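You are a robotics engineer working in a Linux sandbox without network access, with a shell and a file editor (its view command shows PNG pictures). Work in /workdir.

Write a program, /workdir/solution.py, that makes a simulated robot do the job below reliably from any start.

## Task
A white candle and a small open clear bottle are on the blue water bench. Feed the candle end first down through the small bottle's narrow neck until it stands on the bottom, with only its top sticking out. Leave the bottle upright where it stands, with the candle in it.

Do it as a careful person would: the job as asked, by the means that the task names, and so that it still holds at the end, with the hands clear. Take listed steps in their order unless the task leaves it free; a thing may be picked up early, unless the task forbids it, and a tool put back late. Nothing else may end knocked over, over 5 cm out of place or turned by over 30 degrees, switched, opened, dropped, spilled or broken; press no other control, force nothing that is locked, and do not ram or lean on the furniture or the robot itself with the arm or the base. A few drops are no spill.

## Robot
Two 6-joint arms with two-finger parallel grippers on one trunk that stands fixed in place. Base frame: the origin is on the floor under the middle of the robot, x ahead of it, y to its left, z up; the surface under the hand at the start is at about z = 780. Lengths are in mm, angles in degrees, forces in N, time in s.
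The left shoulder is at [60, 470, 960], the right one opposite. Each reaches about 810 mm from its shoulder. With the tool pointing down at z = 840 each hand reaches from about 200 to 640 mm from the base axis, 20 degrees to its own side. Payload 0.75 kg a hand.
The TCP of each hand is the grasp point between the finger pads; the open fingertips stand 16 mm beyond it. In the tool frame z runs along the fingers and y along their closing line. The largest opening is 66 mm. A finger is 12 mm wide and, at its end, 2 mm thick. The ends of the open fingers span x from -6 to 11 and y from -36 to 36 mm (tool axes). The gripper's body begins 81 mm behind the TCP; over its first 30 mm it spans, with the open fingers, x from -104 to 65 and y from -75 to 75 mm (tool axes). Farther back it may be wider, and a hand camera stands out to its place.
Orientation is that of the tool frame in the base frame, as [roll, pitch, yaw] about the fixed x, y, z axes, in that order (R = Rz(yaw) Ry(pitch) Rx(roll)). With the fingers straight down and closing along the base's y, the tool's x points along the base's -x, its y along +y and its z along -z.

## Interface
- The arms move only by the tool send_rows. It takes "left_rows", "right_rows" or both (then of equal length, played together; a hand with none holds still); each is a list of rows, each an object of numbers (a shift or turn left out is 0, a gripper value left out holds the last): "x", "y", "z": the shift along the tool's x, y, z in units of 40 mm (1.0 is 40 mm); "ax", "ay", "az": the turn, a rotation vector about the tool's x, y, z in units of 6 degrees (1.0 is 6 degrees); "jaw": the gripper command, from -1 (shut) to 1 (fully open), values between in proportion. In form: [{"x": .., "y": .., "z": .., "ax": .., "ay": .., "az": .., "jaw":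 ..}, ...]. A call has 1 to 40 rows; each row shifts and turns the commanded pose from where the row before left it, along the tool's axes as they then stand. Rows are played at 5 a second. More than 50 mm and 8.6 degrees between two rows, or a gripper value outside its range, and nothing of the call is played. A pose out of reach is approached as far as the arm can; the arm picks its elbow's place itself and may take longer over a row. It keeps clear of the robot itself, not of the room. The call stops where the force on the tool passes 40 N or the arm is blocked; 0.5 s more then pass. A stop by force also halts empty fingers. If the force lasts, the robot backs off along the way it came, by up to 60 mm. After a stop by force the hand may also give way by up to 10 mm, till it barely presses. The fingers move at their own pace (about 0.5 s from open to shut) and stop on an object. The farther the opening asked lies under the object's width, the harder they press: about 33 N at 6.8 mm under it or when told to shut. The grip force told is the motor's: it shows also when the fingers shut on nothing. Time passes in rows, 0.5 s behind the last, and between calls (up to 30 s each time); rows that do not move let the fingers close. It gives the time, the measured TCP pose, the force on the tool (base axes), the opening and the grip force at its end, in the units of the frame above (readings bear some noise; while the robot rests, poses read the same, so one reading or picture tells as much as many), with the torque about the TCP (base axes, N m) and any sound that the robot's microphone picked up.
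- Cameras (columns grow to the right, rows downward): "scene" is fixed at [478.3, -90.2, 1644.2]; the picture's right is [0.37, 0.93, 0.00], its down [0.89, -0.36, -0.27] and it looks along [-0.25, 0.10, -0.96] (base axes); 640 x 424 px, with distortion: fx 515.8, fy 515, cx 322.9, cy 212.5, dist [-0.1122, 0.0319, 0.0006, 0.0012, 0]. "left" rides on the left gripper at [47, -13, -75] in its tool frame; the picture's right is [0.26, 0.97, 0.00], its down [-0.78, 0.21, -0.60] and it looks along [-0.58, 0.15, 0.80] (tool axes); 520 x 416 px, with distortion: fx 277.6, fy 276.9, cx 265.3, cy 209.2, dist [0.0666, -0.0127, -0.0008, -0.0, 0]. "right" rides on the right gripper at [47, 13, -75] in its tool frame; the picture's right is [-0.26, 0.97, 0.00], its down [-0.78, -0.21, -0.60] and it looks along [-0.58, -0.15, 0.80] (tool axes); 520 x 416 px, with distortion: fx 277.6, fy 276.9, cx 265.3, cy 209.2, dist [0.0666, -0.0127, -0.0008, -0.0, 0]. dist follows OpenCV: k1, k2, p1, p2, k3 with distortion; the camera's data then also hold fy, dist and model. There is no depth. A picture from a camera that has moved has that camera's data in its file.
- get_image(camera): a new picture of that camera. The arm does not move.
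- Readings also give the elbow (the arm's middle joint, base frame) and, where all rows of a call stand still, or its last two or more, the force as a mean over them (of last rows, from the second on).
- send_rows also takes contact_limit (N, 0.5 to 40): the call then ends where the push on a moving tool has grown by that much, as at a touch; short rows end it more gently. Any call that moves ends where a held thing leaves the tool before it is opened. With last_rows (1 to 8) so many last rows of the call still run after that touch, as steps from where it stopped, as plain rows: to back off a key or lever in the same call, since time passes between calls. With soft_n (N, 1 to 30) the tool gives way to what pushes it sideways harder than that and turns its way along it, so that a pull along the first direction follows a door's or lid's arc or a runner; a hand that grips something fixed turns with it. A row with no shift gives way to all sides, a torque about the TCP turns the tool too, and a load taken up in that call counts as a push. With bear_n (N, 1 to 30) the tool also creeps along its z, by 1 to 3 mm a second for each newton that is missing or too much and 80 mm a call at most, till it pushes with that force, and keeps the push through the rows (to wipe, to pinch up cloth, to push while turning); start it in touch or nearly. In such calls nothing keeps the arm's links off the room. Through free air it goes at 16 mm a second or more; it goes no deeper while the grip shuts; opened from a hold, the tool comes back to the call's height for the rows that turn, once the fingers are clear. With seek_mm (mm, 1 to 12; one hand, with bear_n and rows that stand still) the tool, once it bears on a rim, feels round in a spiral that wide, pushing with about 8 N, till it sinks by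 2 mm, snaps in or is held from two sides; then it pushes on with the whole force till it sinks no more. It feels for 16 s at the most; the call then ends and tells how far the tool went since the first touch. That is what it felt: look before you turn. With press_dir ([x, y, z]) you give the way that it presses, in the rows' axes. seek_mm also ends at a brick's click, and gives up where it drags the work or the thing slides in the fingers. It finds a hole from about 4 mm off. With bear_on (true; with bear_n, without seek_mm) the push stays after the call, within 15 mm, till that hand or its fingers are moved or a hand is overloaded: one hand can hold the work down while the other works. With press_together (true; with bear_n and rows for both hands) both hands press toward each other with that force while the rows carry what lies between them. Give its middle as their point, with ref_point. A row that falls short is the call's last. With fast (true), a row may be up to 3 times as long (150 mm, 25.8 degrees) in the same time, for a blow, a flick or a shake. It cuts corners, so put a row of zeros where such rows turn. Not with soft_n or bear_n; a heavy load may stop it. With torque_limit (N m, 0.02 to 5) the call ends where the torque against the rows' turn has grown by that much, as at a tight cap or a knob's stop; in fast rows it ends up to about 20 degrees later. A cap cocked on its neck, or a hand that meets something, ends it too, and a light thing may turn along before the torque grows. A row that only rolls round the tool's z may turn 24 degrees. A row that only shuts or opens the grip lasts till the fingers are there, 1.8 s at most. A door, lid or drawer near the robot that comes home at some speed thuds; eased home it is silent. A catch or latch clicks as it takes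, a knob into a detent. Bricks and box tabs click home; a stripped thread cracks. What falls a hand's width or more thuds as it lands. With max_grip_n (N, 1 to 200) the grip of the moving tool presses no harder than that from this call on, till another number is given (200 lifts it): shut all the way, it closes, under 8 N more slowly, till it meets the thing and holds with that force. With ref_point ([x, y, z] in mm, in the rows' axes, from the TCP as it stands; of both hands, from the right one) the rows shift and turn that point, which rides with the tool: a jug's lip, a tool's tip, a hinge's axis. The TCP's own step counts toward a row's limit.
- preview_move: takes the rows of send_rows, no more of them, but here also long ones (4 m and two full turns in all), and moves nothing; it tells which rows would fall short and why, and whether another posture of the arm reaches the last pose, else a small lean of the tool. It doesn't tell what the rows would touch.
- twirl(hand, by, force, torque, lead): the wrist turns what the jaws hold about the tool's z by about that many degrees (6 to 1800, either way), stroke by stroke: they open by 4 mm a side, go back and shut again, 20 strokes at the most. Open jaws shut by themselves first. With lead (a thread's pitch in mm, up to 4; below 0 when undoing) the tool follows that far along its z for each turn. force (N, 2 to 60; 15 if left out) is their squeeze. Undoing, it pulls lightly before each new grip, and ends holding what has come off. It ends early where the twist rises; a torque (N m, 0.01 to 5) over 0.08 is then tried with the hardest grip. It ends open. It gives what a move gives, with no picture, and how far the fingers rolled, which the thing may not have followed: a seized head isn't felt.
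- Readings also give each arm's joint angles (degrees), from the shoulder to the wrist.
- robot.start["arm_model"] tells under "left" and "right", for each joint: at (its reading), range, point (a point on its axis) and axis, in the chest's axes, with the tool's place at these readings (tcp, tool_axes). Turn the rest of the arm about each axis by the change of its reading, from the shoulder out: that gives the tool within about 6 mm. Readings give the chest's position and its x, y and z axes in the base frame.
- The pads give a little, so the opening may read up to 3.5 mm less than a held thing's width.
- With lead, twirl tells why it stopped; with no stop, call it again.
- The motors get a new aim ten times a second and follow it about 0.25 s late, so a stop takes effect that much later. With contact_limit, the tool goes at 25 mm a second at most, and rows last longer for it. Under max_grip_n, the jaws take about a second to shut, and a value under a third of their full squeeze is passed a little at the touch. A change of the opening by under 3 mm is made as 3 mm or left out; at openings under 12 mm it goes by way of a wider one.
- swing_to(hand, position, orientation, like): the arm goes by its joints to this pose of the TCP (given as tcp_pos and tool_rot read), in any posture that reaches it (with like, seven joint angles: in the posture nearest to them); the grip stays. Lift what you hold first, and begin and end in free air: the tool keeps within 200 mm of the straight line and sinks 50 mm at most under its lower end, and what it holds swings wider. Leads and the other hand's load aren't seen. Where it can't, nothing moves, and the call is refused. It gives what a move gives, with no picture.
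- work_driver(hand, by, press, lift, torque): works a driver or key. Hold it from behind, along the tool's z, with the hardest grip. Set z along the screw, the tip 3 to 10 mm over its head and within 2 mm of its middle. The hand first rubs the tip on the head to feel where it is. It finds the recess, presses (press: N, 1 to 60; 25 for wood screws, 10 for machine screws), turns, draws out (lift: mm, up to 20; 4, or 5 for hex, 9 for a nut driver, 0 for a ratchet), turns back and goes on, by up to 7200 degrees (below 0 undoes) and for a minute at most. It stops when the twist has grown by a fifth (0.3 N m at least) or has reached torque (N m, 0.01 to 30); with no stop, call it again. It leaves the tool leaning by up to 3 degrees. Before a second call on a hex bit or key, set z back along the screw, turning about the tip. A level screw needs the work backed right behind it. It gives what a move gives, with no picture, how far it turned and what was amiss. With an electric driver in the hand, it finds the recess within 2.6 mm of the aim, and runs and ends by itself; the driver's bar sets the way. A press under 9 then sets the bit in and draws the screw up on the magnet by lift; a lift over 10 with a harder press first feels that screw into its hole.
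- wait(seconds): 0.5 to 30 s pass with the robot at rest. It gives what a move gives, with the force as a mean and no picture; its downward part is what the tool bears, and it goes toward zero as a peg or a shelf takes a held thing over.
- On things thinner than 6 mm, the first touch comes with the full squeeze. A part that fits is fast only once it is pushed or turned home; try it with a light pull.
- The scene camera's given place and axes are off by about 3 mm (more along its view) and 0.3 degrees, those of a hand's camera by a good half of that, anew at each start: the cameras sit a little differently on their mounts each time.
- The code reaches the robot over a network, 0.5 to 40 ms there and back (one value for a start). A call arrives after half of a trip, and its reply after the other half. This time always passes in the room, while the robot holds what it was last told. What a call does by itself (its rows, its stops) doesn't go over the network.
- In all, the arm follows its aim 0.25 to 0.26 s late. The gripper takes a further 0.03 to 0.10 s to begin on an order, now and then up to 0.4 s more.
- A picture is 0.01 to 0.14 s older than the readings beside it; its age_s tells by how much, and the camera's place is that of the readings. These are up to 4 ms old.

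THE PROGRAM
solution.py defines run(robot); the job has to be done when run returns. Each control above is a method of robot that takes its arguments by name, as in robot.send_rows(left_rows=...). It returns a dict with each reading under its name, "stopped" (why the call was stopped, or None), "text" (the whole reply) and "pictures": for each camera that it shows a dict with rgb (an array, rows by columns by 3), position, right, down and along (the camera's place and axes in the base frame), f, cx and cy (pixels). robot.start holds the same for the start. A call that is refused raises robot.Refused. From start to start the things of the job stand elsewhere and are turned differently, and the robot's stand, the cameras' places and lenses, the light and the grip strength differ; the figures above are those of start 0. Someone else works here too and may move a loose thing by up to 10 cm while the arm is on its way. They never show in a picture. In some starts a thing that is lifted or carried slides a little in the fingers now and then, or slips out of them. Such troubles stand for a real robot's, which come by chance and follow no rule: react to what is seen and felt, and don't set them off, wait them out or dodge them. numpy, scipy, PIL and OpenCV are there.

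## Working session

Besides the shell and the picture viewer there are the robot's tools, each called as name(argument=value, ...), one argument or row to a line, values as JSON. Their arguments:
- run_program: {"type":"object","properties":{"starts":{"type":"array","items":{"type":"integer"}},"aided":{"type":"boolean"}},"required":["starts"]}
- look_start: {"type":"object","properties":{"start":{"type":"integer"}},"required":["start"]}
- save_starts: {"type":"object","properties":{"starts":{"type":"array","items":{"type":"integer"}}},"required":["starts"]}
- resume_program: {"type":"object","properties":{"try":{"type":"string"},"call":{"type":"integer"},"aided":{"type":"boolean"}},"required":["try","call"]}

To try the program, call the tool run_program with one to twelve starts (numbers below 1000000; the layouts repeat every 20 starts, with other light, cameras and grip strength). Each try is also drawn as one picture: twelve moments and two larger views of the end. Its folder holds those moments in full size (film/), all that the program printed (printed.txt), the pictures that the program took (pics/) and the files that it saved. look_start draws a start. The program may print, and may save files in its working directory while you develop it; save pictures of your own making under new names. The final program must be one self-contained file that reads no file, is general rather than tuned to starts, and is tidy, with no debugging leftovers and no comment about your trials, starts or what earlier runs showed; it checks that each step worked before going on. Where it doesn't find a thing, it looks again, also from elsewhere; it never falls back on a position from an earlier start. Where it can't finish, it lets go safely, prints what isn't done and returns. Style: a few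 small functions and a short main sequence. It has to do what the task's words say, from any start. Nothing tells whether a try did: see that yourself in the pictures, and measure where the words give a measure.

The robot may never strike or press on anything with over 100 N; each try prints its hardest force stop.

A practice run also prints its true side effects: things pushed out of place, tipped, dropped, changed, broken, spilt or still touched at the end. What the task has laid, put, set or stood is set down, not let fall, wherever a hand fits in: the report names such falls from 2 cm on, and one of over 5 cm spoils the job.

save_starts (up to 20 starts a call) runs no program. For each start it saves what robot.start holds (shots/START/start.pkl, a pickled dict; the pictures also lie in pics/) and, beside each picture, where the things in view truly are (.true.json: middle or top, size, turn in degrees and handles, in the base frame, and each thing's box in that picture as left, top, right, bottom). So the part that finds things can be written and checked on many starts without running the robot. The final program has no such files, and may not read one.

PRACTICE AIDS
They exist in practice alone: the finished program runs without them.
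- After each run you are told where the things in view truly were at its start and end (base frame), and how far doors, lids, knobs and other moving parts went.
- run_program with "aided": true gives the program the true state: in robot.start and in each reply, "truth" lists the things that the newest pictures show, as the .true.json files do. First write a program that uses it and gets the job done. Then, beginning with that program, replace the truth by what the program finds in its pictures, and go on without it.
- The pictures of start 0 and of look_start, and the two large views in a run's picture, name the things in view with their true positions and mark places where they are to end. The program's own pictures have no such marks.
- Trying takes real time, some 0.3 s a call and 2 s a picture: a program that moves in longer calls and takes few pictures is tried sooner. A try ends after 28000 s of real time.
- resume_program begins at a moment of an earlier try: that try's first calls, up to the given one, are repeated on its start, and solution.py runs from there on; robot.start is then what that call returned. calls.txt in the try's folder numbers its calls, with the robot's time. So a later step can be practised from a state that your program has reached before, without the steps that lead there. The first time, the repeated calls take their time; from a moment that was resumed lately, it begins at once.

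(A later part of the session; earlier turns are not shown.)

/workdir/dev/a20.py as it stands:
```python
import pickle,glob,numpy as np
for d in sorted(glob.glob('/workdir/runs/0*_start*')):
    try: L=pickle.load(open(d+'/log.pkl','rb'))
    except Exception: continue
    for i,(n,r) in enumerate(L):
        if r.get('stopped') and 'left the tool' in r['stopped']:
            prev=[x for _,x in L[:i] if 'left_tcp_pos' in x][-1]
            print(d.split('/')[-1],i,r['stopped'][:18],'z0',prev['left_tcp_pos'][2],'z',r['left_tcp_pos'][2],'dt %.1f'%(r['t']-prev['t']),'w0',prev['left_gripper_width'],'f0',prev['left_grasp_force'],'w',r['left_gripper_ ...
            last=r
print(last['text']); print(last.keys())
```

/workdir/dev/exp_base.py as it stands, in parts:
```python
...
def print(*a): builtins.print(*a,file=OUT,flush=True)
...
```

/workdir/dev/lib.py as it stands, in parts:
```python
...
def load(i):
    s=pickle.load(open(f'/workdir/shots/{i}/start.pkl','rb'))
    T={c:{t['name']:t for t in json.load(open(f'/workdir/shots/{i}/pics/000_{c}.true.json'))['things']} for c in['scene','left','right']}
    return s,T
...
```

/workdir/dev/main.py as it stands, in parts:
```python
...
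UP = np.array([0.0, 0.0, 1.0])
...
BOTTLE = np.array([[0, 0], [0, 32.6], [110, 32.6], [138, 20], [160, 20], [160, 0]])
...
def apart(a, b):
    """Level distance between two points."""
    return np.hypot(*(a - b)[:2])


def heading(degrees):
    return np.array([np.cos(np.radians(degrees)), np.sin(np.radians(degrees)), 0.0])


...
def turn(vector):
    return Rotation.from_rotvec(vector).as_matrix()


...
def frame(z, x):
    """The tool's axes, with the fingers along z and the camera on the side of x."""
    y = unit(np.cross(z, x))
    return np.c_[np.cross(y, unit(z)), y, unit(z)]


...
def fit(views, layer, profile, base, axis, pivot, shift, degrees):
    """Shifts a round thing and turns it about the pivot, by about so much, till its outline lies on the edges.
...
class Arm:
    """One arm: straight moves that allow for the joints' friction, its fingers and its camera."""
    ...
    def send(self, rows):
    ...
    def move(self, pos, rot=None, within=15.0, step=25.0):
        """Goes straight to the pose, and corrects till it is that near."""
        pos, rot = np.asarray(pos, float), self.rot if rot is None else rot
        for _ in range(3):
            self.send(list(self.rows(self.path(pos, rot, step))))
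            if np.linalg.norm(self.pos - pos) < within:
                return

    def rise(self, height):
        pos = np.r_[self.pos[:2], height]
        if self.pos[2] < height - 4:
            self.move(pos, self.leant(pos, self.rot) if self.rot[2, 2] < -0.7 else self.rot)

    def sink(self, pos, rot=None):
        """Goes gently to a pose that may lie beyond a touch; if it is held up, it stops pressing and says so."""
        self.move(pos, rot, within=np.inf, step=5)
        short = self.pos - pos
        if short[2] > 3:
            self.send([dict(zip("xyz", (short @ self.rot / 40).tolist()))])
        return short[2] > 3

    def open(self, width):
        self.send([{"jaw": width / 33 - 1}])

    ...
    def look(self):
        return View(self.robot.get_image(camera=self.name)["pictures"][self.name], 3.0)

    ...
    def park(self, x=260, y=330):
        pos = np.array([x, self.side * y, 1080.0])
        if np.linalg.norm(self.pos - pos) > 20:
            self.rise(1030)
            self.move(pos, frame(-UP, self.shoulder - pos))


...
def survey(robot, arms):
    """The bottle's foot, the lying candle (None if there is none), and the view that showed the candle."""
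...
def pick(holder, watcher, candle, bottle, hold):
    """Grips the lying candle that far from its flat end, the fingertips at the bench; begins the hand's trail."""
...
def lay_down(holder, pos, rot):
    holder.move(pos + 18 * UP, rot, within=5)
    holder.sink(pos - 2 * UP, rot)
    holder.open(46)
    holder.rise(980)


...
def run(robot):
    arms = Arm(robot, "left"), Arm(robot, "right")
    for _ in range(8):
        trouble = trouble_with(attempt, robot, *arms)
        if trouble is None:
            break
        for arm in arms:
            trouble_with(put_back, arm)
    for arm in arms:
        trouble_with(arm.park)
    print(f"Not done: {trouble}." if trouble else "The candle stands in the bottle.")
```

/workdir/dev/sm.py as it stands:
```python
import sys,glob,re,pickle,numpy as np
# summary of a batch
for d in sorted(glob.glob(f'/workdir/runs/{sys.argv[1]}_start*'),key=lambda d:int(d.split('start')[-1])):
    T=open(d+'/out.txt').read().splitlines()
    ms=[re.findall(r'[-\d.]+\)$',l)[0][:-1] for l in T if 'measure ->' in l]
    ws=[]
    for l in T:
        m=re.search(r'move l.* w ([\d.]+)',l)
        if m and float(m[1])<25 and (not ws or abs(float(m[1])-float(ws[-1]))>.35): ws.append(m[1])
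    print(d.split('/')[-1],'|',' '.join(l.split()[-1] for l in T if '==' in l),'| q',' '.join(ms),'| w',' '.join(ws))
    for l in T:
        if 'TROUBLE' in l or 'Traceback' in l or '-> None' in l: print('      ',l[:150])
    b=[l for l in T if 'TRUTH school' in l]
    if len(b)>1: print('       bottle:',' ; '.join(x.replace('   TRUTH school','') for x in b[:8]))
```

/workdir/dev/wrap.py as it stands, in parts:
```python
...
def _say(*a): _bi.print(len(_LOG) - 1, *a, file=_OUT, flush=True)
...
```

run_program(
  starts=[16,6,8,9,3],
  aided=true,
)

```text
start 16: the program ran to its end; ended at 277 s after 228 calls; force stops 0; side effects: none; picture: runs/013_start16/film.png
truly, at the start (base frame, mm): candle middle [370.0, 170.0, 789.0], turned 0.0 degrees; school bottle top [343.0, 15.0, 784.0], turned 20.0 degrees; hand-wash bucket tap middle [545.0, 420.0, 1009.0], turned to 0.0 degrees (shut 0.0, open 90.0); catch basin middle [470.0, 420.0, 815.0], turned 134.0 degrees; school water bottle middle [343.0, 15.0, 860.0], turned 20.0 degrees; hand-wash bucket middle [677.0, 420.0, 1080.0], turned -90.0 degrees; urn tap lever middle [485.0, -240.0, 953.0], turned to 0.0 degrees (shut 0.0, open 60.0); bottle cap middle [350.0, -170.0, 788.0], turned -90.0 degrees; bucket riser middle [700.0, 420.0, 870.0], turned -90.0 degrees; blue drinking cup middle [371.0, 620.0, 833.0], turned -12.0 degrees; urn heat dial middle [532.0, -180.0, 831.0], turned to 180.0 degrees (shut 180.0, open 0.0); bottled water with its pump middle [657.0, 90.0, 960.0], turned -90.0 degrees; urn middle [615.0, -240.0, 975.0], turned -90.0 degrees; water filter middle [661.0, 760.0, 995.0], turned -90.0 degrees
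truly, at the end (base frame, mm): candle middle [429.0, 189.0, 789.0], turned 3.0 degrees; school bottle top [343.0, 15.0, 784.0], turned 20.0 degrees; school water bottle middle [343.0, 15.0, 860.0], turned 20.0 degrees; hand-wash bucket tap middle [545.0, 420.0, 1009.0], turned to 0.0 degrees (shut 0.0, open 90.0); urn tap lever middle [485.0, -240.0, 953.0], turned to 0.0 degrees (shut 0.0, open 60.0); bottle cap middle [350.0, -170.0, 788.0], turned -90.0 degrees; bottled water with its pump middle [657.0, 90.0, 960.0], turned -90.0 degrees; catch basin middle [470.0, 420.0, 815.0], turned 134.0 degrees; urn heat dial middle [532.0, -180.0, 831.0], turned to 180.0 degrees (shut 180.0, open 0.0); hand-wash bucket middle [677.0, 420.0, 1080.0], turned -90.0 degrees; bucket riser middle [700.0, 420.0, 870.0], turned -90.0 degrees; urn middle [615.0, -240.0, 975.0], turned -90.0 degrees
truly, parts that move: hand-wash bucket tap turns from 0 (shut) to 90 (open) degrees: 0 at the start, 0 to 0 on the way, 0 at the end; urn tap lever turns from 0 (shut) to 60 (open) degrees: 0 at the start, 0 to 0 on the way, 0 at the end; urn heat dial turns from 180 (shut) to 0 (open) degrees: 180 at the start, 180 to 180 on the way, 180 at the end

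start 6: the program ran to its end; ended at 258 s after 213 calls; force stops 0; side effects: none; picture: runs/013_start6/film.png
truly, at the start (base frame, mm): candle middle [370.0, 120.0, 789.0], turned 0.0 degrees; school bottle top [383.0, -97.0, 784.0], turned 70.0 degrees; school water bottle middle [383.0, -97.0, 860.0], turned 70.0 degrees; urn tap lever middle [485.0, -290.0, 953.0], turned to 0.0 degrees (shut 0.0, open 60.0); bottle cap middle [350.0, -220.0, 788.0], turned -90.0 degrees; urn heat dial middle [532.0, -230.0, 831.0], turned to 180.0 degrees (shut 180.0, open 0.0); hand-wash bucket tap middle [545.0, 370.0, 1009.0], turned to 0.0 degrees (shut 0.0, open 90.0); catch basin middle [470.0, 370.0, 815.0], turned 134.0 degrees; bottled water with its pump middle [657.0, 40.0, 960.0], turned -90.0 degrees; urn lid middle [641.0, -290.0, 1187.0], turned -90.0 degrees; urn middle [615.0, -290.0, 975.0], turned -90.0 degrees; hand-wash bucket middle [677.0, 370.0, 1080.0], turned -90.0 degrees
truly, at the end (base frame, mm): candle middle [358.0, 116.0, 789.0], turned -5.0 degrees; school bottle top [383.0, -97.0, 784.0], turned 70.0 degrees; urn tap lever middle [485.0, -290.0, 953.0], turned to 0.0 degrees (shut 0.0, open 60.0); school water bottle middle [383.0, -97.0, 860.0], turned 70.0 degrees; bottle cap middle [350.0, -220.0, 788.0], turned -90.0 degrees; hand-wash bucket tap middle [545.0, 370.0, 1009.0], turned to 0.0 degrees (shut 0.0, open 90.0); catch basin middle [470.0, 370.0, 815.0], turned 134.0 degrees; urn heat dial middle [532.0, -230.0, 831.0], turned to 180.0 degrees (shut 180.0, open 0.0); bottled water with its pump middle [657.0, 40.0, 960.0], turned -90.0 degrees; urn lid middle [641.0, -290.0, 1187.0], turned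 -90.0 degrees; urn middle [615.0, -290.0, 975.0], turned -90.0 degrees; hand-wash bucket middle [677.0, 370.0, 1080.0], turned -90.0 degrees; bucket riser middle [700.0, 370.0, 870.0], turned -90.0 degrees
truly, parts that move: urn tap lever turns from 0 (shut) to 60 (open) degrees: 0 at the start, 0 to 0 on the way, 0 at the end; urn heat dial turns from 180 (shut) to 0 (open) degrees: 180 at the start, 180 to 180 on the way, 180 at the end; hand-wash bucket tap turns from 0 (shut) to 90 (open) degrees: 0 at the start, 0 to 0 on the way, 0 at the end

start 8: the program ran to its end; ended at 253 s after 227 calls; force stops 0; side effects: none; picture: runs/013_start8/film.png
truly, at the start (base frame, mm): candle middle [320.0, 120.0, 789.0], turned 0.0 degrees; school bottle top [330.0, -103.0, 784.0], turned 20.0 degrees; school water bottle middle [330.0, -103.0, 860.0], turned 20.0 degrees; hand-wash bucket tap middle [495.0, 370.0, 1009.0], turned to 0.0 degrees (shut 0.0, open 90.0); bottle cap middle [300.0, -220.0, 788.0], turned -90.0 degrees; catch basin middle [420.0, 370.0, 815.0], turned 134.0 degrees; urn heat dial middle [482.0, -230.0, 831.0], turned to 180.0 degrees (shut 180.0, open 0.0); bottled water with its pump middle [607.0, 40.0, 960.0], turned -90.0 degrees; urn lid middle [591.0, -290.0, 1187.0], turned -90.0 degrees; hand-wash bucket middle [627.0, 370.0, 1080.0], turned -90.0 degrees; bucket riser middle [650.0, 370.0, 870.0], turned -90.0 degrees; urn middle [565.0, -290.0, 975.0], turned -90.0 degrees; blue drinking cup middle [321.0, 570.0, 833.0], turned -12.0 degrees
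truly, at the end (base frame, mm): candle middle [334.0, 147.0, 789.0], turned -174.0 degrees; school bottle top [330.0, -103.0, 784.0], turned 20.0 degrees; urn tap lever middle [435.0, -290.0, 953.0], turned to 0.0 degrees (shut 0.0, open 60.0); catch basin middle [420.0, 370.0, 815.0], turned 134.0 degrees; school water bottle middle [330.0, -103.0, 860.0], turned 20.0 degrees; bottle cap middle [300.0, -220.0, 788.0], turned -90.0 degrees; hand-wash bucket tap middle [495.0, 370.0, 1009.0], turned to 0.0 degrees (shut 0.0, open 90.0); bottled water with its pump middle [607.0, 40.0, 960.0], turned -90.0 degrees; urn heat dial middle [482.0, -230.0, 831.0], turned to 180.0 degrees (shut 180.0, open 0.0); urn lid middle [591.0, -290.0, 1187.0], turned -90.0 degrees; bucket riser middle [650.0, 370.0, 870.0], turned -90.0 degrees; urn middle [565.0, -290.0, 975.0], turned -90.0 degrees; hand-wash bucket middle [627.0, 370.0, 1080.0], turned -90.0 degrees
truly, parts that move: hand-wash bucket tap turns from 0 (shut) to 90 (open) degrees: 0 at the start, 0 to 0 on the way, 0 at the end; urn heat dial turns from 180 (shut) to 0 (open) degrees: 180 at the start, 180 to 180 on the way, 180 at the end; urn tap lever turns from 0 (shut) to 60 (open) degrees: 0 at the start, 0 to 0 on the way, 0 at the end

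start 9: the program ran to its end; ended at 274 s after 220 calls; force stops 0; side effects: none; picture: runs/013_start9/film.png
truly, at the start (base frame, mm): candle middle [370.0, 120.0, 789.0], turned 0.0 degrees; school bottle top [369.0, -93.0, 784.0], turned -132.0 degrees; school water bottle middle [369.0, -93.0, 860.0], turned -132.0 degrees; urn tap lever middle [485.0, -290.0, 953.0], turned to 0.0 degrees (shut 0.0, open 60.0); bottle cap middle [350.0, -220.0, 788.0], turned -90.0 degrees; urn heat dial middle [532.0, -230.0, 831.0], turned to 180.0 degrees (shut 180.0, open 0.0); catch basin middle [470.0, 370.0, 815.0], turned 134.0 degrees; bottled water with its pump middle [657.0, 40.0, 960.0], turned -90.0 degrees
truly, at the end (base frame, mm): candle middle [393.0, 126.0, 789.0], turned 6.0 degrees; school bottle top [369.0, -93.0, 784.0], turned -132.0 degrees; urn tap lever middle [485.0, -290.0, 953.0], turned to 0.0 degrees (shut 0.0, open 60.0); school water bottle middle [369.0, -93.0, 860.0], turned -132.0 degrees; bottle cap middle [350.0, -220.0, 788.0], turned -90.0 degrees; catch basin middle [470.0, 370.0, 815.0], turned 134.0 degrees; bottled water with its pump middle [657.0, 40.0, 960.0], turned -90.0 degrees; urn heat dial middle [532.0, -230.0, 831.0], turned to 180.0 degrees (shut 180.0, open 0.0); hand-wash bucket middle [677.0, 370.0, 1080.0], turned -90.0 degrees; bucket riser middle [700.0, 370.0, 870.0], turned -90.0 degrees; urn middle [615.0, -290.0, 975.0], turned -90.0 degrees
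truly, parts that move: urn tap lever turns from 0 (shut) to 60 (open) degrees: 0 at the start, 0 to 0 on the way, 0 at the end; urn heat dial turns from 180 (shut) to 0 (open) degrees: 180 at the start, 180 to 180 on the way, 180 at the end; hand-wash bucket tap turns from 0 (shut) to 90 (open) degrees: 0 at the start, 0 to 0 on the way, 0 at the end

start 3: the program ran to its end; ended at 246 s after 219 calls; force stops 0; side effects: none; picture: runs/013_start3/film.png
truly, at the start (base frame, mm): candle middle [420.0, 120.0, 789.0], turned 0.0 degrees; school bottle top [402.0, -97.0, 784.0], turned -100.0 degrees; school water bottle middle [402.0, -97.0, 860.0], turned -100.0 degrees; urn tap lever middle [535.0, -290.0, 953.0], turned to 0.0 degrees (shut 0.0, open 60.0); hand-wash bucket tap middle [595.0, 370.0, 1009.0], turned to 0.0 degrees (shut 0.0, open 90.0); bottle cap middle [400.0, -220.0, 788.0], turned -90.0 degrees; catch basin middle [520.0, 370.0, 815.0], turned 134.0 degrees; urn heat dial middle [582.0, -230.0, 831.0], turned to 180.0 degrees (shut 180.0, open 0.0); bottled water with its pump middle [707.0, 40.0, 960.0], turned -90.0 degrees; hand-wash bucket middle [727.0, 370.0, 1080.0], turned -90.0 degrees; blue drinking cup middle [421.0, 570.0, 833.0], turned -12.0 degrees; bucket riser middle [750.0, 370.0, 870.0], turned -90.0 degrees; urn middle [665.0, -290.0, 975.0], turned -90.0 degrees
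truly, at the end (base frame, mm): candle middle [409.0, 111.0, 789.0], turned -4.0 degrees; school bottle top [402.0, -97.0, 784.0], turned -100.0 degrees; school water bottle middle [402.0, -97.0, 860.0], turned -100.0 degrees; urn tap lever middle [535.0, -290.0, 953.0], turned to 0.0 degrees (shut 0.0, open 60.0); bottle cap middle [400.0, -220.0, 788.0], turned -90.0 degrees; hand-wash bucket tap middle [595.0, 370.0, 1009.0], turned to 0.0 degrees (shut 0.0, open 90.0); catch basin middle [520.0, 370.0, 815.0], turned 134.0 degrees; bottled water with its pump middle [707.0, 40.0, 960.0], turned -90.0 degrees; urn heat dial middle [582.0, -230.0, 831.0], turned to 180.0 degrees (shut 180.0, open 0.0); hand-wash bucket middle [727.0, 370.0, 1080.0], turned -90.0 degrees; urn middle [665.0, -290.0, 975.0], turned -90.0 degrees; bucket riser middle [750.0, 370.0, 870.0], turned -90.0 degrees
truly, parts that move: urn tap lever turns from 0 (shut) to 60 (open) degrees: 0 at the start, 0 to 0 on the way, 0 at the end; hand-wash bucket tap turns from 0 (shut) to 90 (open) degrees: 0 at the start, 0 to 0 on the way, 0 at the end; urn heat dial turns from 180 (shut) to 0 (open) degrees: 180 at the start, 180 to 180 on the way, 180 at the end
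```

```bash
cd /workdir; for d in runs/013_*; do echo $d; grep CYCLE $d/out.txt | sed 's/(left hand): the held thing left.*/SLIP/; s/CYCLE//' | cut -c1-70 | paste -sd'|'; done; cd dev; python3 a20.py | grep 013_
```

```text
runs/013_start16
22  0 100 held 19.2 19.2 19.2|40  1 100 FAIL stopped in row 7 SLIP|64  2 100 held 19.2 19.2 19.2|90  3 100 held 19.2 19.2 19.2|112  4 100 held 19.2 19.2 19.2|134  5 100 held 19.2 19.2 19.2|156  6 100 FAIL stopped in row 6 SLIP|180  7 100 held 19.2 19.2 19.2|202  8 100 held 19.2 19.2 19.2|224  9 100 held 19.2 19.2 19.2
runs/013_start3
22  0 176.0 held 19.4 19.4 19.4|44  1 100 held 19.4 19.4 19.4|67  2 176.0 held 19.4 19.4 19.4|88  3 100 held 19.4 19.4 19.4|109  4 176.0 held 19.4 19.4 19.4|131  5 100 held 19.4 19.4 19.4|152  6 176.0 held 19.4 19.4 19.4|173  7 100 held 19.4 19.4 19.4|194  8 176.0 held 19.4 19.4 19.4|215  9 100 held 19.4 19.4 19.4
runs/013_start6
21  0 176.0 held 19.5 19.5 19.5|38  1 100 FAIL stopped in row 7 SLIP|61  2 176.0 held 19.5 19.5 19.5|82  3 100 held 19.5 19.5 19.5|103  4 176.0 held 19.5 19.5 19.5|120  5 100 FAIL stopped in row 7 SLIP|143  6 176.0 held 19.5 19.5 19.5|167  7 100 held 19.5 19.5 19.5|188  8 176.0 held 19.6 19.5 19.5|209  9 100 held 19.5 19.5 19.5
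runs/013_start8
23  0 176.0 held 19.2 19.2 19.2|45  1 100 held 19.4 19.4 19.4|67  2 176.0 held 19.4 19.4 19.4|91  3 100 held 19.2 19.2 19.2|113  4 176.0 held 19.2 19.2 19.2|135  5 100 held 19.4 19.4 19.4|159  6 176.0 held 19.2 19.2 19.2|181  7 100 held 19.2 19.2 19.2|203  8 176.0 held 19.2 19.2 19.2|226  9 100 FAIL stopped in row 5 SLIP
runs/013_start9
22  0 176.0 held 19.5 19.5 19.5|40  1 100 FAIL stopped in row 7 SLIP|65  2 176.0 held 19.5 19.5 19.5|83  3 100 FAIL stopped in row 6 SLIP|107  4 176.0 held 19.5 19.5 19.3|129  5 100 held 19.5 19.5 19.5|151  6 176.0 held 19.5 19.5 19.5|169  7 100 FAIL stopped in row 6 SLIP|194  8 176.0 held 19.5 19.5 19.5|216  9 100 held 19.5 19.3 19.3
013_start16 40 stopped in row 7 ( z0 794.9 z 836.6 dt 2.2 w0 19.2 f0 33.0 w 0.0 15.9 []
013_start16 156 stopped in row 6 ( z0 835.3 z 839.9 dt 2.6 w0 19.2 f0 32.5 w 0.0 20.8 []
013_start6 38 stopped in row 7 ( z0 796.6 z 839.5 dt 2.2 w0 19.5 f0 20.0 w 0.0 15.8 []
013_start6 120 stopped in row 7 ( z0 796.7 z 840.3 dt 2.7 w0 19.5 f0 20.1 w 0.0 15.8 []
013_start8 226 stopped in row 5 ( z0 837.4 z 839.6 dt 2.4 w0 19.2 f0 33.0 w 0.0 22.7 []
013_start9 40 stopped in row 7 ( z0 795.3 z 836.9 dt 2.2 w0 19.5 f0 26.8 w 0.0 21.2 []
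013_start9 83 stopped in row 6 ( z0 795.2 z 835.9 dt 2.2 w0 19.5 f0 26.9 w 0.0 21.0 []
013_start9 169 stopped in row 6 ( z0 795.0 z 829.8 dt 2.1 w0 19.5 f0 26.8 w 0.0 20.3 []
```

```bash
cd /workdir/dev; cat > a21.py <<'E'
import pickle,glob,sys,numpy as np
from scipy.spatial.transform import Rotation as R
for d in sorted(glob.glob('/workdir/runs/0*_start*')):
    if d.split('/')[-1][:3] not in sys.argv[1:]: continue
    L=pickle.load(open(d+'/log.pkl','rb')); last=None; out=[]
    for n,r in L:
        if 'left_tcp_pos' in r: last=r
        if n.startswith('pic') and 14<last['left_gripper_width']<24:
            t=[t for t in r.get('truth') or [] if t['name']=='candle']
            if t: out.append('%d%s'%(last['left_tcp_pos'][2]-t[0]['centre'][2],'' if t[0]['tilt']<45 else '/%d'%(90-t[0]['tilt'])))
        elif n.startswith('pic') and out and out[-1]!='|': out.append('|')
    print(d.split('/')[-1],' '.join(out))
E
python3 a21.py 009 011 012 013
```

```text
009_start0 71 71 72 72 73 73 72 72 72 72 71 71 71 71 71 71 |
009_start1 89 88 90 91 90 90 91 91 92 92 91 91 91 91 |
009_start13 67 67 66 67 65 66 64 65 64 64 63 64 64 64 |
009_start14 70 69 70 69 70 69 70 69 70 70 70 70 70 70 |
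009_start18 
009_start19 71 70 72 72 73 73 75 75 76 76 76 76 76 76 |
009_start3 81 81 82 81 81 81 81 81 82 82 81 81 81 81 |
009_start6 79 78 79 79 79 79 80 79 80 80 79 80 80 80 |
009_start8 64 64 66 66 66 66 66 66 67 67 68 68 68 68 69 69 |
009_start9 73 74 74 75 75 75 75 75 76 76 76 76 76 76 |
011_start11 73 73 75 75 74 75 74 74 75 75 75 75 75 75 |
011_start12 74 75 75 75 76 75 75 76 76 76 77 77 77 76 |
011_start15 78 78 79 78 78 79 79 79 80 79 80 80 80 80 |
011_start17 73 72 74 73 73 73 74 74 74 74 74 74 73 74 |
011_start18 77 77 77 77 77 77 76 76 75 75 75 76 76 76 |
011_start4 92 92 93 93 93 93 93 93 93 93 93 93 93 92 |
012_start1 87 87 88 89 88 89 89 88 89 90 89 89 90 89 89 89 |
012_start13 67 67 68 68 67 68 66 67 66 65 65 64 64 64 65 65 |
012_start16 62 61 63 63 64 63 63 63 64 63 64 64 64 64 |
012_start2 71 70 72 72 72 73 73 74 74 74 75 75 75 76 76 75 |
012_start5 77 78 77 78 78 79 79 79 81 80 80 81 81 81 81 81 |
012_start6 76 76 76 76 77 76 77 76 77 77 76 77 77 77 |
012_start7 74 74 76 75 76 76 76 76 77 77 77 77 78 77 77 77 |
012_start9 73 72 73 73 73 73 73 74 75 74 74 75 75 76 75 75 |
013_start16 5/0 5/0 | 6/0 5/0 | 5/0 5/0 | 5/0 5/0 | 5/0 6/0 | 5/0 | 5/0 6/0 | 5/0 6/0 | 5/0 6/0
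013_start3 7/0 7/0 | 7/0 8/0 | 7/0 7/0 | 7/0 7/0 | 6/0 8/0 | 7/0 7/0 | 6/0 6/0 | 7/0 7/0 | 6/0 7/0 | 7/0 7/0
013_start6 7/0 8/0 | 7/0 7/0 | 7/0 7/0 | 7/0 8/0 | 8/0 7/0 | 8/0 7/0 | 7/0 7/0 | 7/0 7/0
013_start8 3/0 4/0 | 4/0 4/0 | 4/0 5/0 | 4/0 4/0 | 3/0 4/0 | 4/0 4/0 | 4/0 7/1 | 4/0 4/0 | 4/0 5/0 | 4/0
013_start9 4/0 5/0 | 5/0 6/0 | 5/0 9/2 | 6/0 6/0 | 4/0 5/1 | 5/0 4/0 | 6/0 6/0
```

```bash
cd /workdir; sed -i 's/for _ in range(8):/for _ in range(10):/' dev/main.py; cat > dev/x4.py <<'E'

# ===== prelude: the robot itself rearranges candle and bottle, then the real program runs
_real = _run
class _Again:
    def __init__(s, robot, start): s._r = robot; s.start = start; s.Refused = robot.Refused
    def __getattr__(s, n): return getattr(s._r, n)
def _run(robot):
    L, R = Arm(robot, 'left'), Arm(robot, 'right')
    b, c, v = survey(robot, (L, R))
    mid = c[0] + 100 * c[1]; cx, cy = np.round((mid[:2] - 20) / 50) * 50 + 20
    r = np.random.default_rng(int(abs(robot.start['left_tcp_pos'][0] * 10)) + SEED)
    def free(p, m):
        return p[0] > cx - 70 + m and np.hypot(p[0] - cx - 100, p[1] - cy - 250) > 118 + m and np.hypot(p[0] - cx - 287, p[1] - cy + 80) > 135 + m and np.hypot(p[0] - cx + 20, p[1] - cy + 340) > 25 + m and np.hypot(p[0] - cx - 271, p[1] - cy + 410) > 160 + m
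    if MODE == 'candle':
        while True:
            yaw = r.uniform(-25, 25) if r.random() < YAWP else r.uniform(-270, 30); d = heading(r.uniform(0, 360)) * r.uniform(40, 100)
            ax = turn(UP * np.radians(-yaw)) @ c[1]; pts = [mid + d + k * ax for k in range(-100, 101, 20)]
            if all(free(p, 14) and apart(p, b) > 48 for p in pts) and apart(mid + d, b) > 165 and d[0] < 60: break
        _say('PRELUDE candle', d, yaw)
        for _ in range(6):
            try:
                pick(L, R, c, b, 100); p, rot = L.pos, L.rot
                L.move(p + 20 * UP, rot, within=5); L.move(p + d + 20 * UP, rot)
                for k in np.linspace(0, 1, 5)[1:]: L.move(p + d + 20 * UP, turn(UP * np.radians(-yaw * k)) @ rot)
                lay_down(L, p + d, turn(UP * np.radians(-yaw)) @ rot); break
            except Trouble:
                L.open(66); break
    else:
        while True:
            d = heading(r.uniform(*ANG)) * r.uniform(60, 100)
            if free(b + d, 38) and all(apart(c[0] + k * c[1], b + d) > 50 for k in range(0, 201, 20)): break
        _say('PRELUDE bottle', d)
        rot = frame(-UP, R.shoulder - b); top = b + 158 * UP
        R.move(top + 70 * UP, rot, within=3)
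        foot, axis, q = fit([R.look()], 'glass', BOTTLE, b, UP, R.pos, 6, 4); top = np.r_[(foot + 155 * axis)[:2], top[2]]
        R.move(top + 50 * UP, rot, within=2); R.move(top, rot, within=3, step=8); R.send([{'jaw': 37 / 33 - 1}]); p = R.pos
        try:
            R.move(p + 10 * UP, rot, within=3); R.move(p + d + 10 * UP, rot, within=3); R.sink(p + d - 2 * UP, rot)
        except Trouble: pass
        R.open(66); R.rise(1030)
    _say('PRELUDE done'); L.park(); R.park()
    start = dict(robot.start); start.update([x for n, x in _LOG if 'left_tcp_pos' in x][-1])
    _real(_Again(robot, start))
E
(cat dev/main.py dev/wrap.py; echo "MODE='candle'; SEED=1; YAWP=0.3"; cat dev/x4.py) > solution.py; python3 -m py_compile solution.py; rm -rf __pycache__
```

```text
(no output)
```

run_program(
  starts=[0,1,3,10,13,14,2],
  aided=true,
)

```text
start 0: the program ran to its end; ended at 169 s after 122 calls; force stops 0; side effects: none; picture: runs/014_start0/film.png
truly, at the start (base frame, mm): candle middle [420.0, 70.0, 789.0], turned 0.0 degrees; school bottle top [391.0, -156.0, 784.0], turned 115.0 degrees; school water bottle middle [391.0, -156.0, 860.0], turned 115.0 degrees; urn tap lever middle [535.0, -340.0, 953.0], turned to 0.0 degrees (shut 0.0, open 60.0); bottle cap middle [400.0, -270.0, 788.0], turned -90.0 degrees; urn heat dial middle [582.0, -280.0, 831.0], turned to 180.0 degrees (shut 180.0, open 0.0); urn middle [665.0, -340.0, 975.0], turned -90.0 degrees; hand-wash bucket tap middle [595.0, 320.0, 1009.0], turned to 0.0 degrees (shut 0.0, open 90.0); catch basin middle [520.0, 320.0, 815.0], turned 134.0 degrees; bottled water with its pump middle [707.0, -10.0, 960.0], turned -90.0 degrees
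truly, at the end (base frame, mm): candle middle [393.0, -154.0, 884.0], turned -1.0 degrees; urn tap lever middle [535.0, -340.0, 953.0], turned to 0.0 degrees (shut 0.0, open 60.0); school water bottle middle [391.0, -156.0, 860.0], turned 115.0 degrees; bottle cap middle [400.0, -270.0, 788.0], turned -90.0 degrees; hand-wash bucket tap middle [595.0, 320.0, 1009.0], turned to 0.0 degrees (shut 0.0, open 90.0); blue drinking cup middle [421.0, 520.0, 833.0], turned -12.0 degrees; catch basin middle [520.0, 320.0, 815.0], turned 134.0 degrees; urn heat dial middle [582.0, -280.0, 831.0], turned to 180.0 degrees (shut 180.0, open 0.0)
truly, parts that move: urn tap lever turns from 0 (shut) to 60 (open) degrees: 0 at the start, 0 to 0 on the way, 0 at the end; urn heat dial turns from 180 (shut) to 0 (open) degrees: 180 at the start, 180 to 180 on the way, 180 at the end; hand-wash bucket tap turns from 0 (shut) to 90 (open) degrees: 0 at the start, 0 to 0 on the way, 0 at the end
The candle stands in the bottle.

start 1: the program ran to its end; ended at 123 s after 85 calls; force stops 0; side effects: none; picture: runs/014_start1/film.png
truly, at the start (base frame, mm): candle middle [420.0, 120.0, 789.0], turned 0.0 degrees; school bottle top [399.0, -67.0, 784.0], turned -41.0 degrees; school water bottle middle [399.0, -67.0, 860.0], turned -41.0 degrees; catch basin middle [520.0, 370.0, 815.0], turned 134.0 degrees; bottle cap middle [400.0, -220.0, 788.0], turned -90.0 degrees; urn tap lever middle [535.0, -290.0, 953.0], turned to 0.0 degrees (shut 0.0, open 60.0); bottled water with its pump middle [707.0, 40.0, 960.0], turned -90.0 degrees; urn heat dial middle [582.0, -230.0, 831.0], turned to 180.0 degrees (shut 180.0, open 0.0); bucket riser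 middle [750.0, 370.0, 870.0], turned -90.0 degrees
truly, at the end (base frame, mm): candle middle [400.0, -64.0, 884.0], turned 5.0 degrees; urn tap lever middle [535.0, -290.0, 953.0], turned to 0.0 degrees (shut 0.0, open 60.0); bottle cap middle [400.0, -220.0, 788.0], turned -90.0 degrees; catch basin middle [520.0, 370.0, 815.0], turned 134.0 degrees; school water bottle middle [399.0, -67.0, 860.0], turned -41.0 degrees; urn heat dial middle [582.0, -230.0, 831.0], turned to 180.0 degrees (shut 180.0, open 0.0)
truly, parts that move: urn tap lever turns from 0 (shut) to 60 (open) degrees: 0 at the start, 0 to 0 on the way, 0 at the end; urn heat dial turns from 180 (shut) to 0 (open) degrees: 180 at the start, 180 to 180 on the way, 180 at the end; hand-wash bucket tap turns from 0 (shut) to 90 (open) degrees: 0 at the start, 0 to 0 on the way, 0 at the end
The candle stands in the bottle.

start 3: the program ran to its end; ended at 139 s after 102 calls; force stops 0; side effects: none; picture: runs/014_start3/film.png
truly, at the start (base frame, mm): candle middle [420.0, 120.0, 789.0], turned 0.0 degrees; school bottle top [402.0, -97.0, 784.0], turned -100.0 degrees; school water bottle middle [402.0, -97.0, 860.0], turned -100.0 degrees; urn tap lever middle [535.0, -290.0, 953.0], turned to 0.0 degrees (shut 0.0, open 60.0); hand-wash bucket tap middle [595.0, 370.0, 1009.0], turned to 0.0 degrees (shut 0.0, open 90.0); bottle cap middle [400.0, -220.0, 788.0], turned -90.0 degrees; catch basin middle [520.0, 370.0, 815.0], turned 134.0 degrees; urn heat dial middle [582.0, -230.0, 831.0], turned to 180.0 degrees (shut 180.0, open 0.0); bottled water with its pump middle [707.0, 40.0, 960.0], turned -90.0 degrees; hand-wash bucket middle [727.0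, 370.0, 1080.0], turned -90.0 degrees; blue drinking cup middle [421.0, 570.0, 833.0], turned -12.0 degrees; bucket riser middle [750.0, 370.0, 870.0], turned -90.0 degrees; urn middle [665.0, -290.0, 975.0], turned -90.0 degrees
truly, at the end (base frame, mm): candle middle [404.0, -97.0, 884.0], turned 7.0 degrees; school bottle top [402.0, -97.0, 784.0], turned -100.0 degrees; urn tap lever middle [535.0, -290.0, 953.0], turned to 0.0 degrees (shut 0.0, open 60.0); bottle cap middle [400.0, -220.0, 788.0], turned -90.0 degrees; hand-wash bucket tap middle [595.0, 370.0, 1009.0], turned to 0.0 degrees (shut 0.0, open 90.0); school water bottle middle [402.0, -97.0, 860.0], turned -100.0 degrees; catch basin middle [520.0, 370.0, 815.0], turned 134.0 degrees; blue drinking cup middle [421.0, 570.0, 833.0], turned -12.0 degrees; urn heat dial middle [582.0, -230.0, 831.0], turned to 180.0 degrees (shut 180.0, open 0.0)
truly, parts that move: urn tap lever turns from 0 (shut) to 60 (open) degrees: 0 at the start, 0 to 0 on the way, 0 at the end; hand-wash bucket tap turns from 0 (shut) to 90 (open) degrees: 0 at the start, 0 to 0 on the way, 0 at the end; urn heat dial turns from 180 (shut) to 0 (open) degrees: 180 at the start, 180 to 180 on the way, 180 at the end; water treatment plunger slides from 0 (shut) to 16 (open) mm: -0 at the start, -0 to -0 on the way, -0 at the end
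The candle stands in the bottle.

start 10: the program ran to its end; ended at 152 s after 110 calls; force stops 0; side effects: none; picture: runs/014_start10/film.png
truly, at the start (base frame, mm): candle middle [420.0, 120.0, 789.0], turned 0.0 degrees; school bottle top [407.0, -142.0, 784.0], turned 8.0 degrees; school water bottle middle [407.0, -142.0, 860.0], turned 8.0 degrees; bottle cap middle [400.0, -220.0, 788.0], turned -90.0 degrees; urn tap lever middle [535.0, -290.0, 953.0], turned to 0.0 degrees (shut 0.0, open 60.0); catch basin middle [520.0, 370.0, 815.0], turned 134.0 degrees; bottled water with its pump middle [707.0, 40.0, 960.0], turned -90.0 degrees; urn heat dial middle [582.0, -230.0, 831.0], turned to 180.0 degrees (shut 180.0, open 0.0)
truly, at the end (base frame, mm): candle middle [407.0, -141.0, 884.0], turned 10.0 degrees; school bottle top [407.0, -142.0, 784.0], turned 8.0 degrees; urn tap lever middle [535.0, -290.0, 953.0], turned to 0.0 degrees (shut 0.0, open 60.0); school water bottle middle [407.0, -142.0, 860.0], turned 8.0 degrees; bottle cap middle [400.0, -220.0, 788.0], turned -90.0 degrees; catch basin middle [520.0, 370.0, 815.0], turned 134.0 degrees; urn heat dial middle [582.0, -230.0, 831.0], turned to 180.0 degrees (shut 180.0, open 0.0); urn lid middle [691.0, -290.0, 1187.0], turned -90.0 degrees
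truly, parts that move: urn tap lever turns from 0 (shut) to 60 (open) degrees: 0 at the start, 0 to 0 on the way, 0 at the end; urn heat dial turns from 180 (shut) to 0 (open) degrees: 180 at the start, 180 to 180 on the way, 180 at the end; water treatment plunger slides from 0 (shut) to 16 (open) mm: -0 at the start, -0 to -0 on the way, -0 at the end; hand-wash bucket tap turns from 0 (shut) to 90 (open) degrees: 0 at the start, 0 to 0 on the way, 0 at the end
The candle stands in the bottle.

start 13: the program ran to its end; ended at 122 s after 84 calls; force stops 0; side effects: none; picture: runs/014_start13/film.png
truly, at the start (base frame, mm): candle middle [370.0, 120.0, 789.0], turned 0.0 degrees; school bottle top [341.0, -105.0, 784.0], turned -122.0 degrees; urn tap lever middle [485.0, -290.0, 953.0], turned to 0.0 degrees (shut 0.0, open 60.0); school water bottle middle [341.0, -105.0, 860.0], turned -122.0 degrees; bottle cap middle [350.0, -220.0, 788.0], turned -90.0 degrees; urn heat dial middle [532.0, -230.0, 831.0], turned to 180.0 degrees (shut 180.0, open 0.0); urn middle [615.0, -290.0, 975.0], turned -90.0 degrees; urn lid middle [641.0, -290.0, 1187.0], turned -90.0 degrees; bottled water with its pump middle [657.0, 40.0, 960.0], turned -90.0 degrees; catch basin middle [470.0, 370.0, 815.0], turned 134.0 degrees
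truly, at the end (base frame, mm): candle middle [343.0, -104.0, 884.0], turned 6.0 degrees; urn tap lever middle [485.0, -290.0, 953.0], turned to 0.0 degrees (shut 0.0, open 60.0); bottle cap middle [350.0, -220.0, 788.0], turned -90.0 degrees; school water bottle middle [341.0, -105.0, 860.0], turned -122.0 degrees; catch basin middle [470.0, 370.0, 815.0], turned 134.0 degrees; urn heat dial middle [532.0, -230.0, 831.0], turned to 180.0 degrees (shut 180.0, open 0.0); urn lid middle [641.0, -290.0, 1187.0], turned -90.0 degrees; urn middle [615.0, -290.0, 975.0], turned -90.0 degrees; hand-wash bucket middle [677.0, 370.0, 1080.0], turned -90.0 degrees
truly, parts that move: urn tap lever turns from 0 (shut) to 60 (open) degrees: 0 at the start, 0 to 0 on the way, 0 at the end; urn heat dial turns from 180 (shut) to 0 (open) degrees: 180 at the start, 180 to 180 on the way, 180 at the end; hand-wash bucket tap turns from 0 (shut) to 90 (open) degrees: 0 at the start, 0 to 0 on the way, 0 at the end
The candle stands in the bottle.

start 14: the program ran to its end; ended at 128 s after 87 calls; force stops 0; side effects: none; picture: runs/014_start14/film.png
truly, at the start (base frame, mm): candle middle [370.0, 70.0, 789.0], turned 0.0 degrees; school bottle top [357.0, -173.0, 784.0], turned 147.0 degrees; school water bottle middle [357.0, -173.0, 860.0], turned 147.0 degrees; urn tap lever middle [485.0, -340.0, 953.0], turned to 0.0 degrees (shut 0.0, open 60.0); bottle cap middle [350.0, -270.0, 788.0], turned -90.0 degrees; urn heat dial middle [532.0, -280.0, 831.0], turned to 180.0 degrees (shut 180.0, open 0.0); urn middle [615.0, -340.0, 975.0], turned -90.0 degrees; urn lid middle [641.0, -340.0, 1187.0], turned -90.0 degrees; hand-wash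 bucket tap middle [545.0, 320.0, 1009.0], turned to 0.0 degrees (shut 0.0, open 90.0); bottled water with its pump middle [657.0, -10.0, 960.0], turned -90.0 degrees; catch basin middle [470.0, 320.0, 815.0], turned 134.0 degrees
truly, at the end (base frame, mm): candle middle [360.0, -172.0, 884.0], turned 6.0 degrees; school bottle top [357.0, -173.0, 784.0], turned 147.0 degrees; urn tap lever middle [485.0, -340.0, 953.0], turned to 0.0 degrees (shut 0.0, open 60.0); school water bottle middle [357.0, -173.0, 860.0], turned 147.0 degrees; bottle cap middle [350.0, -270.0, 788.0], turned -90.0 degrees; blue drinking cup middle [371.0, 520.0, 833.0], turned -12.0 degrees; catch basin middle [470.0, 320.0, 815.0], turned 134.0 degrees; urn heat dial middle [532.0, -280.0, 831.0], turned to 180.0 degrees (shut 180.0, open 0.0); urn lid middle [641.0, -340.0, 1187.0], turned -90.0 degrees; urn middle [615.0, -340.0, 975.0], turned -90.0 degrees; hand-wash bucket middle [677.0, 320.0, 1080.0], turned -90.0 degrees
truly, parts that move: urn tap lever turns from 0 (shut) to 60 (open) degrees: 0 at the start, 0 to 0 on the way, 0 at the end; urn heat dial turns from 180 (shut) to 0 (open) degrees: 180 at the start, 180 to 180 on the way, 180 at the end; hand-wash bucket tap turns from 0 (shut) to 90 (open) degrees: 0 at the start, 0 to 0 on the way, 0 at the end
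The candle stands in the bottle.

start 2: the program ran to its end; ended at 120 s after 82 calls; force stops 0; side effects: none; picture: runs/014_start2/film.png
truly, at the start (base frame, mm): candle middle [370.0, 120.0, 789.0], turned 0.0 degrees; school bottle top [370.0, -103.0, 784.0], turned 92.0 degrees; school water bottle middle [370.0, -103.0, 860.0], turned 92.0 degrees; urn tap lever middle [485.0, -290.0, 953.0], turned to 0.0 degrees (shut 0.0, open 60.0); bottle cap middle [350.0, -220.0, 788.0], turned -90.0 degrees; catch basin middle [470.0, 370.0, 815.0], turned 134.0 degrees; urn heat dial middle [532.0, -230.0, 831.0], turned to 180.0 degrees (shut 180.0, open 0.0); bottled water with its pump middle [657.0, 40.0, 960.0], turned -90.0 degrees; hand-wash bucket middle [677.0, 370.0, 1080.0], turned -90.0 degrees; bucket riser middle [700.0, 370.0, 870.0], turned -90.0 degrees; urn middle [615.0, -290.0, 975.0], turned -90.0 degrees; blue drinking cup middle [371.0, 570.0, 833.0], turned -12.0 degrees
truly, at the end (base frame, mm): candle middle [370.0, -104.0, 884.0], turned 15.0 degrees; school bottle top [370.0, -103.0, 784.0], turned 92.0 degrees; urn tap lever middle [485.0, -290.0, 953.0], turned to 0.0 degrees (shut 0.0, open 60.0); bottle cap middle [350.0, -220.0, 788.0], turned -90.0 degrees; school water bottle middle [370.0, -103.0, 860.0], turned 92.0 degrees; catch basin middle [470.0, 370.0, 815.0], turned 134.0 degrees; blue drinking cup middle [371.0, 570.0, 833.0], turned -12.0 degrees; urn heat dial middle [532.0, -230.0, 831.0], turned to 180.0 degrees (shut 180.0, open 0.0); urn middle [615.0, -290.0, 975.0], turned -90.0 degrees; hand-wash bucket middle [677.0, 370.0, 1080.0], turned -90.0 degrees
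truly, parts that move: urn tap lever turns from 0 (shut) to 60 (open) degrees: 0 at the start, 0 to 0 on the way, 0 at the end; urn heat dial turns from 180 (shut) to 0 (open) degrees: 180 at the start, 180 to 180 on the way, 180 at the end; hand-wash bucket tap turns from 0 (shut) to 90 (open) degrees: 0 at the start, 0 to 0 on the way, 0 at the end
The candle stands in the bottle.
```

```bash
cd /workdir/dev && python3 sm.py 014 | sed 's/put_back put_back/PB/g; s/make_room pick/pick/g'; cd ..; grep "PRELUDE c" runs/014_*/out.txt
```

```text
014_start0 | survey pick survey pick pick PB survey pick stand_up feed let_go | q 0.89 0.89 0.95 0.92 0.72 0.85 0.71 0.73 0.86 | w 19.2
       20 TROUBLE the left arm does not reach [474.  14. 816.]
       59 TROUBLE stopped in row 1 (left hand): the held thing left the tool; the commanded pose is now the measured one
014_start1 | survey pick survey pick stand_up feed let_go | q 0.98 0.96 0.95 0.70 0.85 0.76 0.74 0.84 | w 19.4
014_start2 | survey pick survey pick stand_up feed let_go | q 1.00 1.00 0.94 0.83 0.85 0.83 0.62 0.97 | w 19.2
       23 TROUBLE the left arm does not reach [413.  89. 813.]
014_start3 | survey pick survey pick pick stand_up feed let_go | q 1.00 0.99 0.93 0.89 0.86 0.86 0.67 0.86 | w 19.4
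014_start10 | survey pick survey pick pick stand_up feed let_go | q 0.93 0.96 0.91 0.82 0.73 0.64 0.62 1.00 | w 19.4
014_start13 | survey pick survey pick stand_up feed let_go | q 1.00 0.84 0.94 0.88 0.71 0.80 0.73 0.95 | w 19.4
014_start14 | survey pick survey pick stand_up feed let_go | q 0.97 0.97 0.96 0.89 0.67 0.67 0.57 1.00 | w 19.4
runs/014_start0/out.txt:3 PRELUDE candle [ 50.1 -59.6   0. ] -187.43563867626233
runs/014_start1/out.txt:4 PRELUDE candle [35.8 39.1  0. ] -22.409812599876872
runs/014_start10/out.txt:3 PRELUDE candle [ -1.5 -80.1   0. ] -21.096163322543106
runs/014_start13/out.txt:4 PRELUDE candle [ 49.  -12.6   0. ] 19.897866340026496
runs/014_start14/out.txt:4 PRELUDE candle [32.  25.3  0. ] -20.678080587739743
runs/014_start2/out.txt:4 PRELUDE candle [ 40.8 -39.3   0. ] -63.22491700022903
runs/014_start3/out.txt:4 PRELUDE candle [ 45.9 -47.4   0. ] 24.896011378062425
```

```bash
cd /workdir; awk '$1>=46 && $1<=66' runs/014_start0/out.txt | cut -c1-165; cd dev; python3 - <<'E'
import pickle
L=pickle.load(open('/workdir/runs/014_start0/log.pkl','rb'))
for i in range(52,62):
    n,r=L[i]; print(i,n,r.get('t'),r.get('left_tcp_pos'),r.get('left_gripper_width'),r.get('left_grasp_force'),r.get('stopped'))
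E
```

```text
47 move l [400.7  -6.9 980. ] calls 1 err [-0.7  0.6 -0.3] [ 0.3 -0.  -0.2] w 46.2 F [-15.4, 20.0, -6.2] t 67.2
48    TRUTH candle [405.0, 70.0, 789.0] 0.0 90
49    close_look -> ([412.1 170.9 785.6] [  -3. -100.   -0.] M)
50 move l [406.1  -5.  865. ] calls 1 err [ 1.  -1.5  0.5] [-0.2 -0.1  0.5] w 46.2 F [-7.9, 10.5, 1.9] t 69.3
51    close_look -> ([410.4 169.5 780. ] [  -3. -100.   -0.] M)
54 move l [404.4  -6.4 820. ] calls 3 err [-0.4 -1.1 -1. ] [ 0.1 -0.2 -0.3] w 46.2 F [5.6, -5.5, -6.7] t 72.9
55    close_look -> ([410.3 171.5 780.4] [  -3. -100.   -0.] M)
56 move l [404.3  -4.4 793. ] calls 1 err [ 1.3 -2.4  8.7] [-0.8 -0.5  0. ] w 46.2 F [1.5, -2.7, 5.2] t 75.1
58    close_look -> ([410.4 172.1 780.3] [  -4. -100.    0.] M)
59 TROUBLE stopped in row 1 (left hand): the held thing left the tool; the commanded pose is now the measured one
59 == put_back
60 == put_back
61 == survey
62 move l [ 406.4   -9.8 1030. ] calls 1 err [-0.5 -1.1 -3.5] [ 0.4  0.4 -0.3] w 65.7 F [1.1, -2.6, -7.6] t 82.3
63 move l [ 260.  330. 1080.] calls 1 err [-4.7  4.3  1.7] [-1.4 -0.9  0.2] w 65.7 F [9.1, -7.2, 4.3] t 87.4
64 move r [ 260. -330. 1080.] calls 1 err [-0.1  1.1  3.7] [ 0.1 -0.7  0.1] w 66.0 F [-6.8, -6.1, -8.4] t 89.3
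65    TRUTH candle [406.0, 69.0, 789.0] 0.0 90
65    find_bottle -> [ 387.9 -157.4  780. ]
65    find_candle -> ([402.4 168.8 789. ] [   0. -100.    0.])
65 == make_room
65 == pick
52 send_rows 70.7 [404.1, -3.3, 814.9] 46.2 0.2 None
53 send_rows 71.8 [403.8, -5.8, 816.6] 46.2 0.0 None
54 send_rows 72.9 [404.0, -7.5, 819.0] 46.2 0.0 None
55 pic left None None None None None
56 send_rows 75.1 [405.6, -6.8, 801.7] 46.2 0.0 None
57 send_rows 75.8 [405.7, -7.3, 805.7] 46.2 0.0 None
58 pic left None None None None None
59 send_rows 77.7 [406.5, -9.8, 813.3] 0.0 25.1 stopped in row 1 (left hand): the held thing left the tool; the commanded pose is now the measured one
60 send_rows 78.8 [406.4, -9.8, 812.8] 65.7 0.1 None
61 send_rows 79.6 [406.3, -9.7, 812.5] 65.7 0.1 None
```

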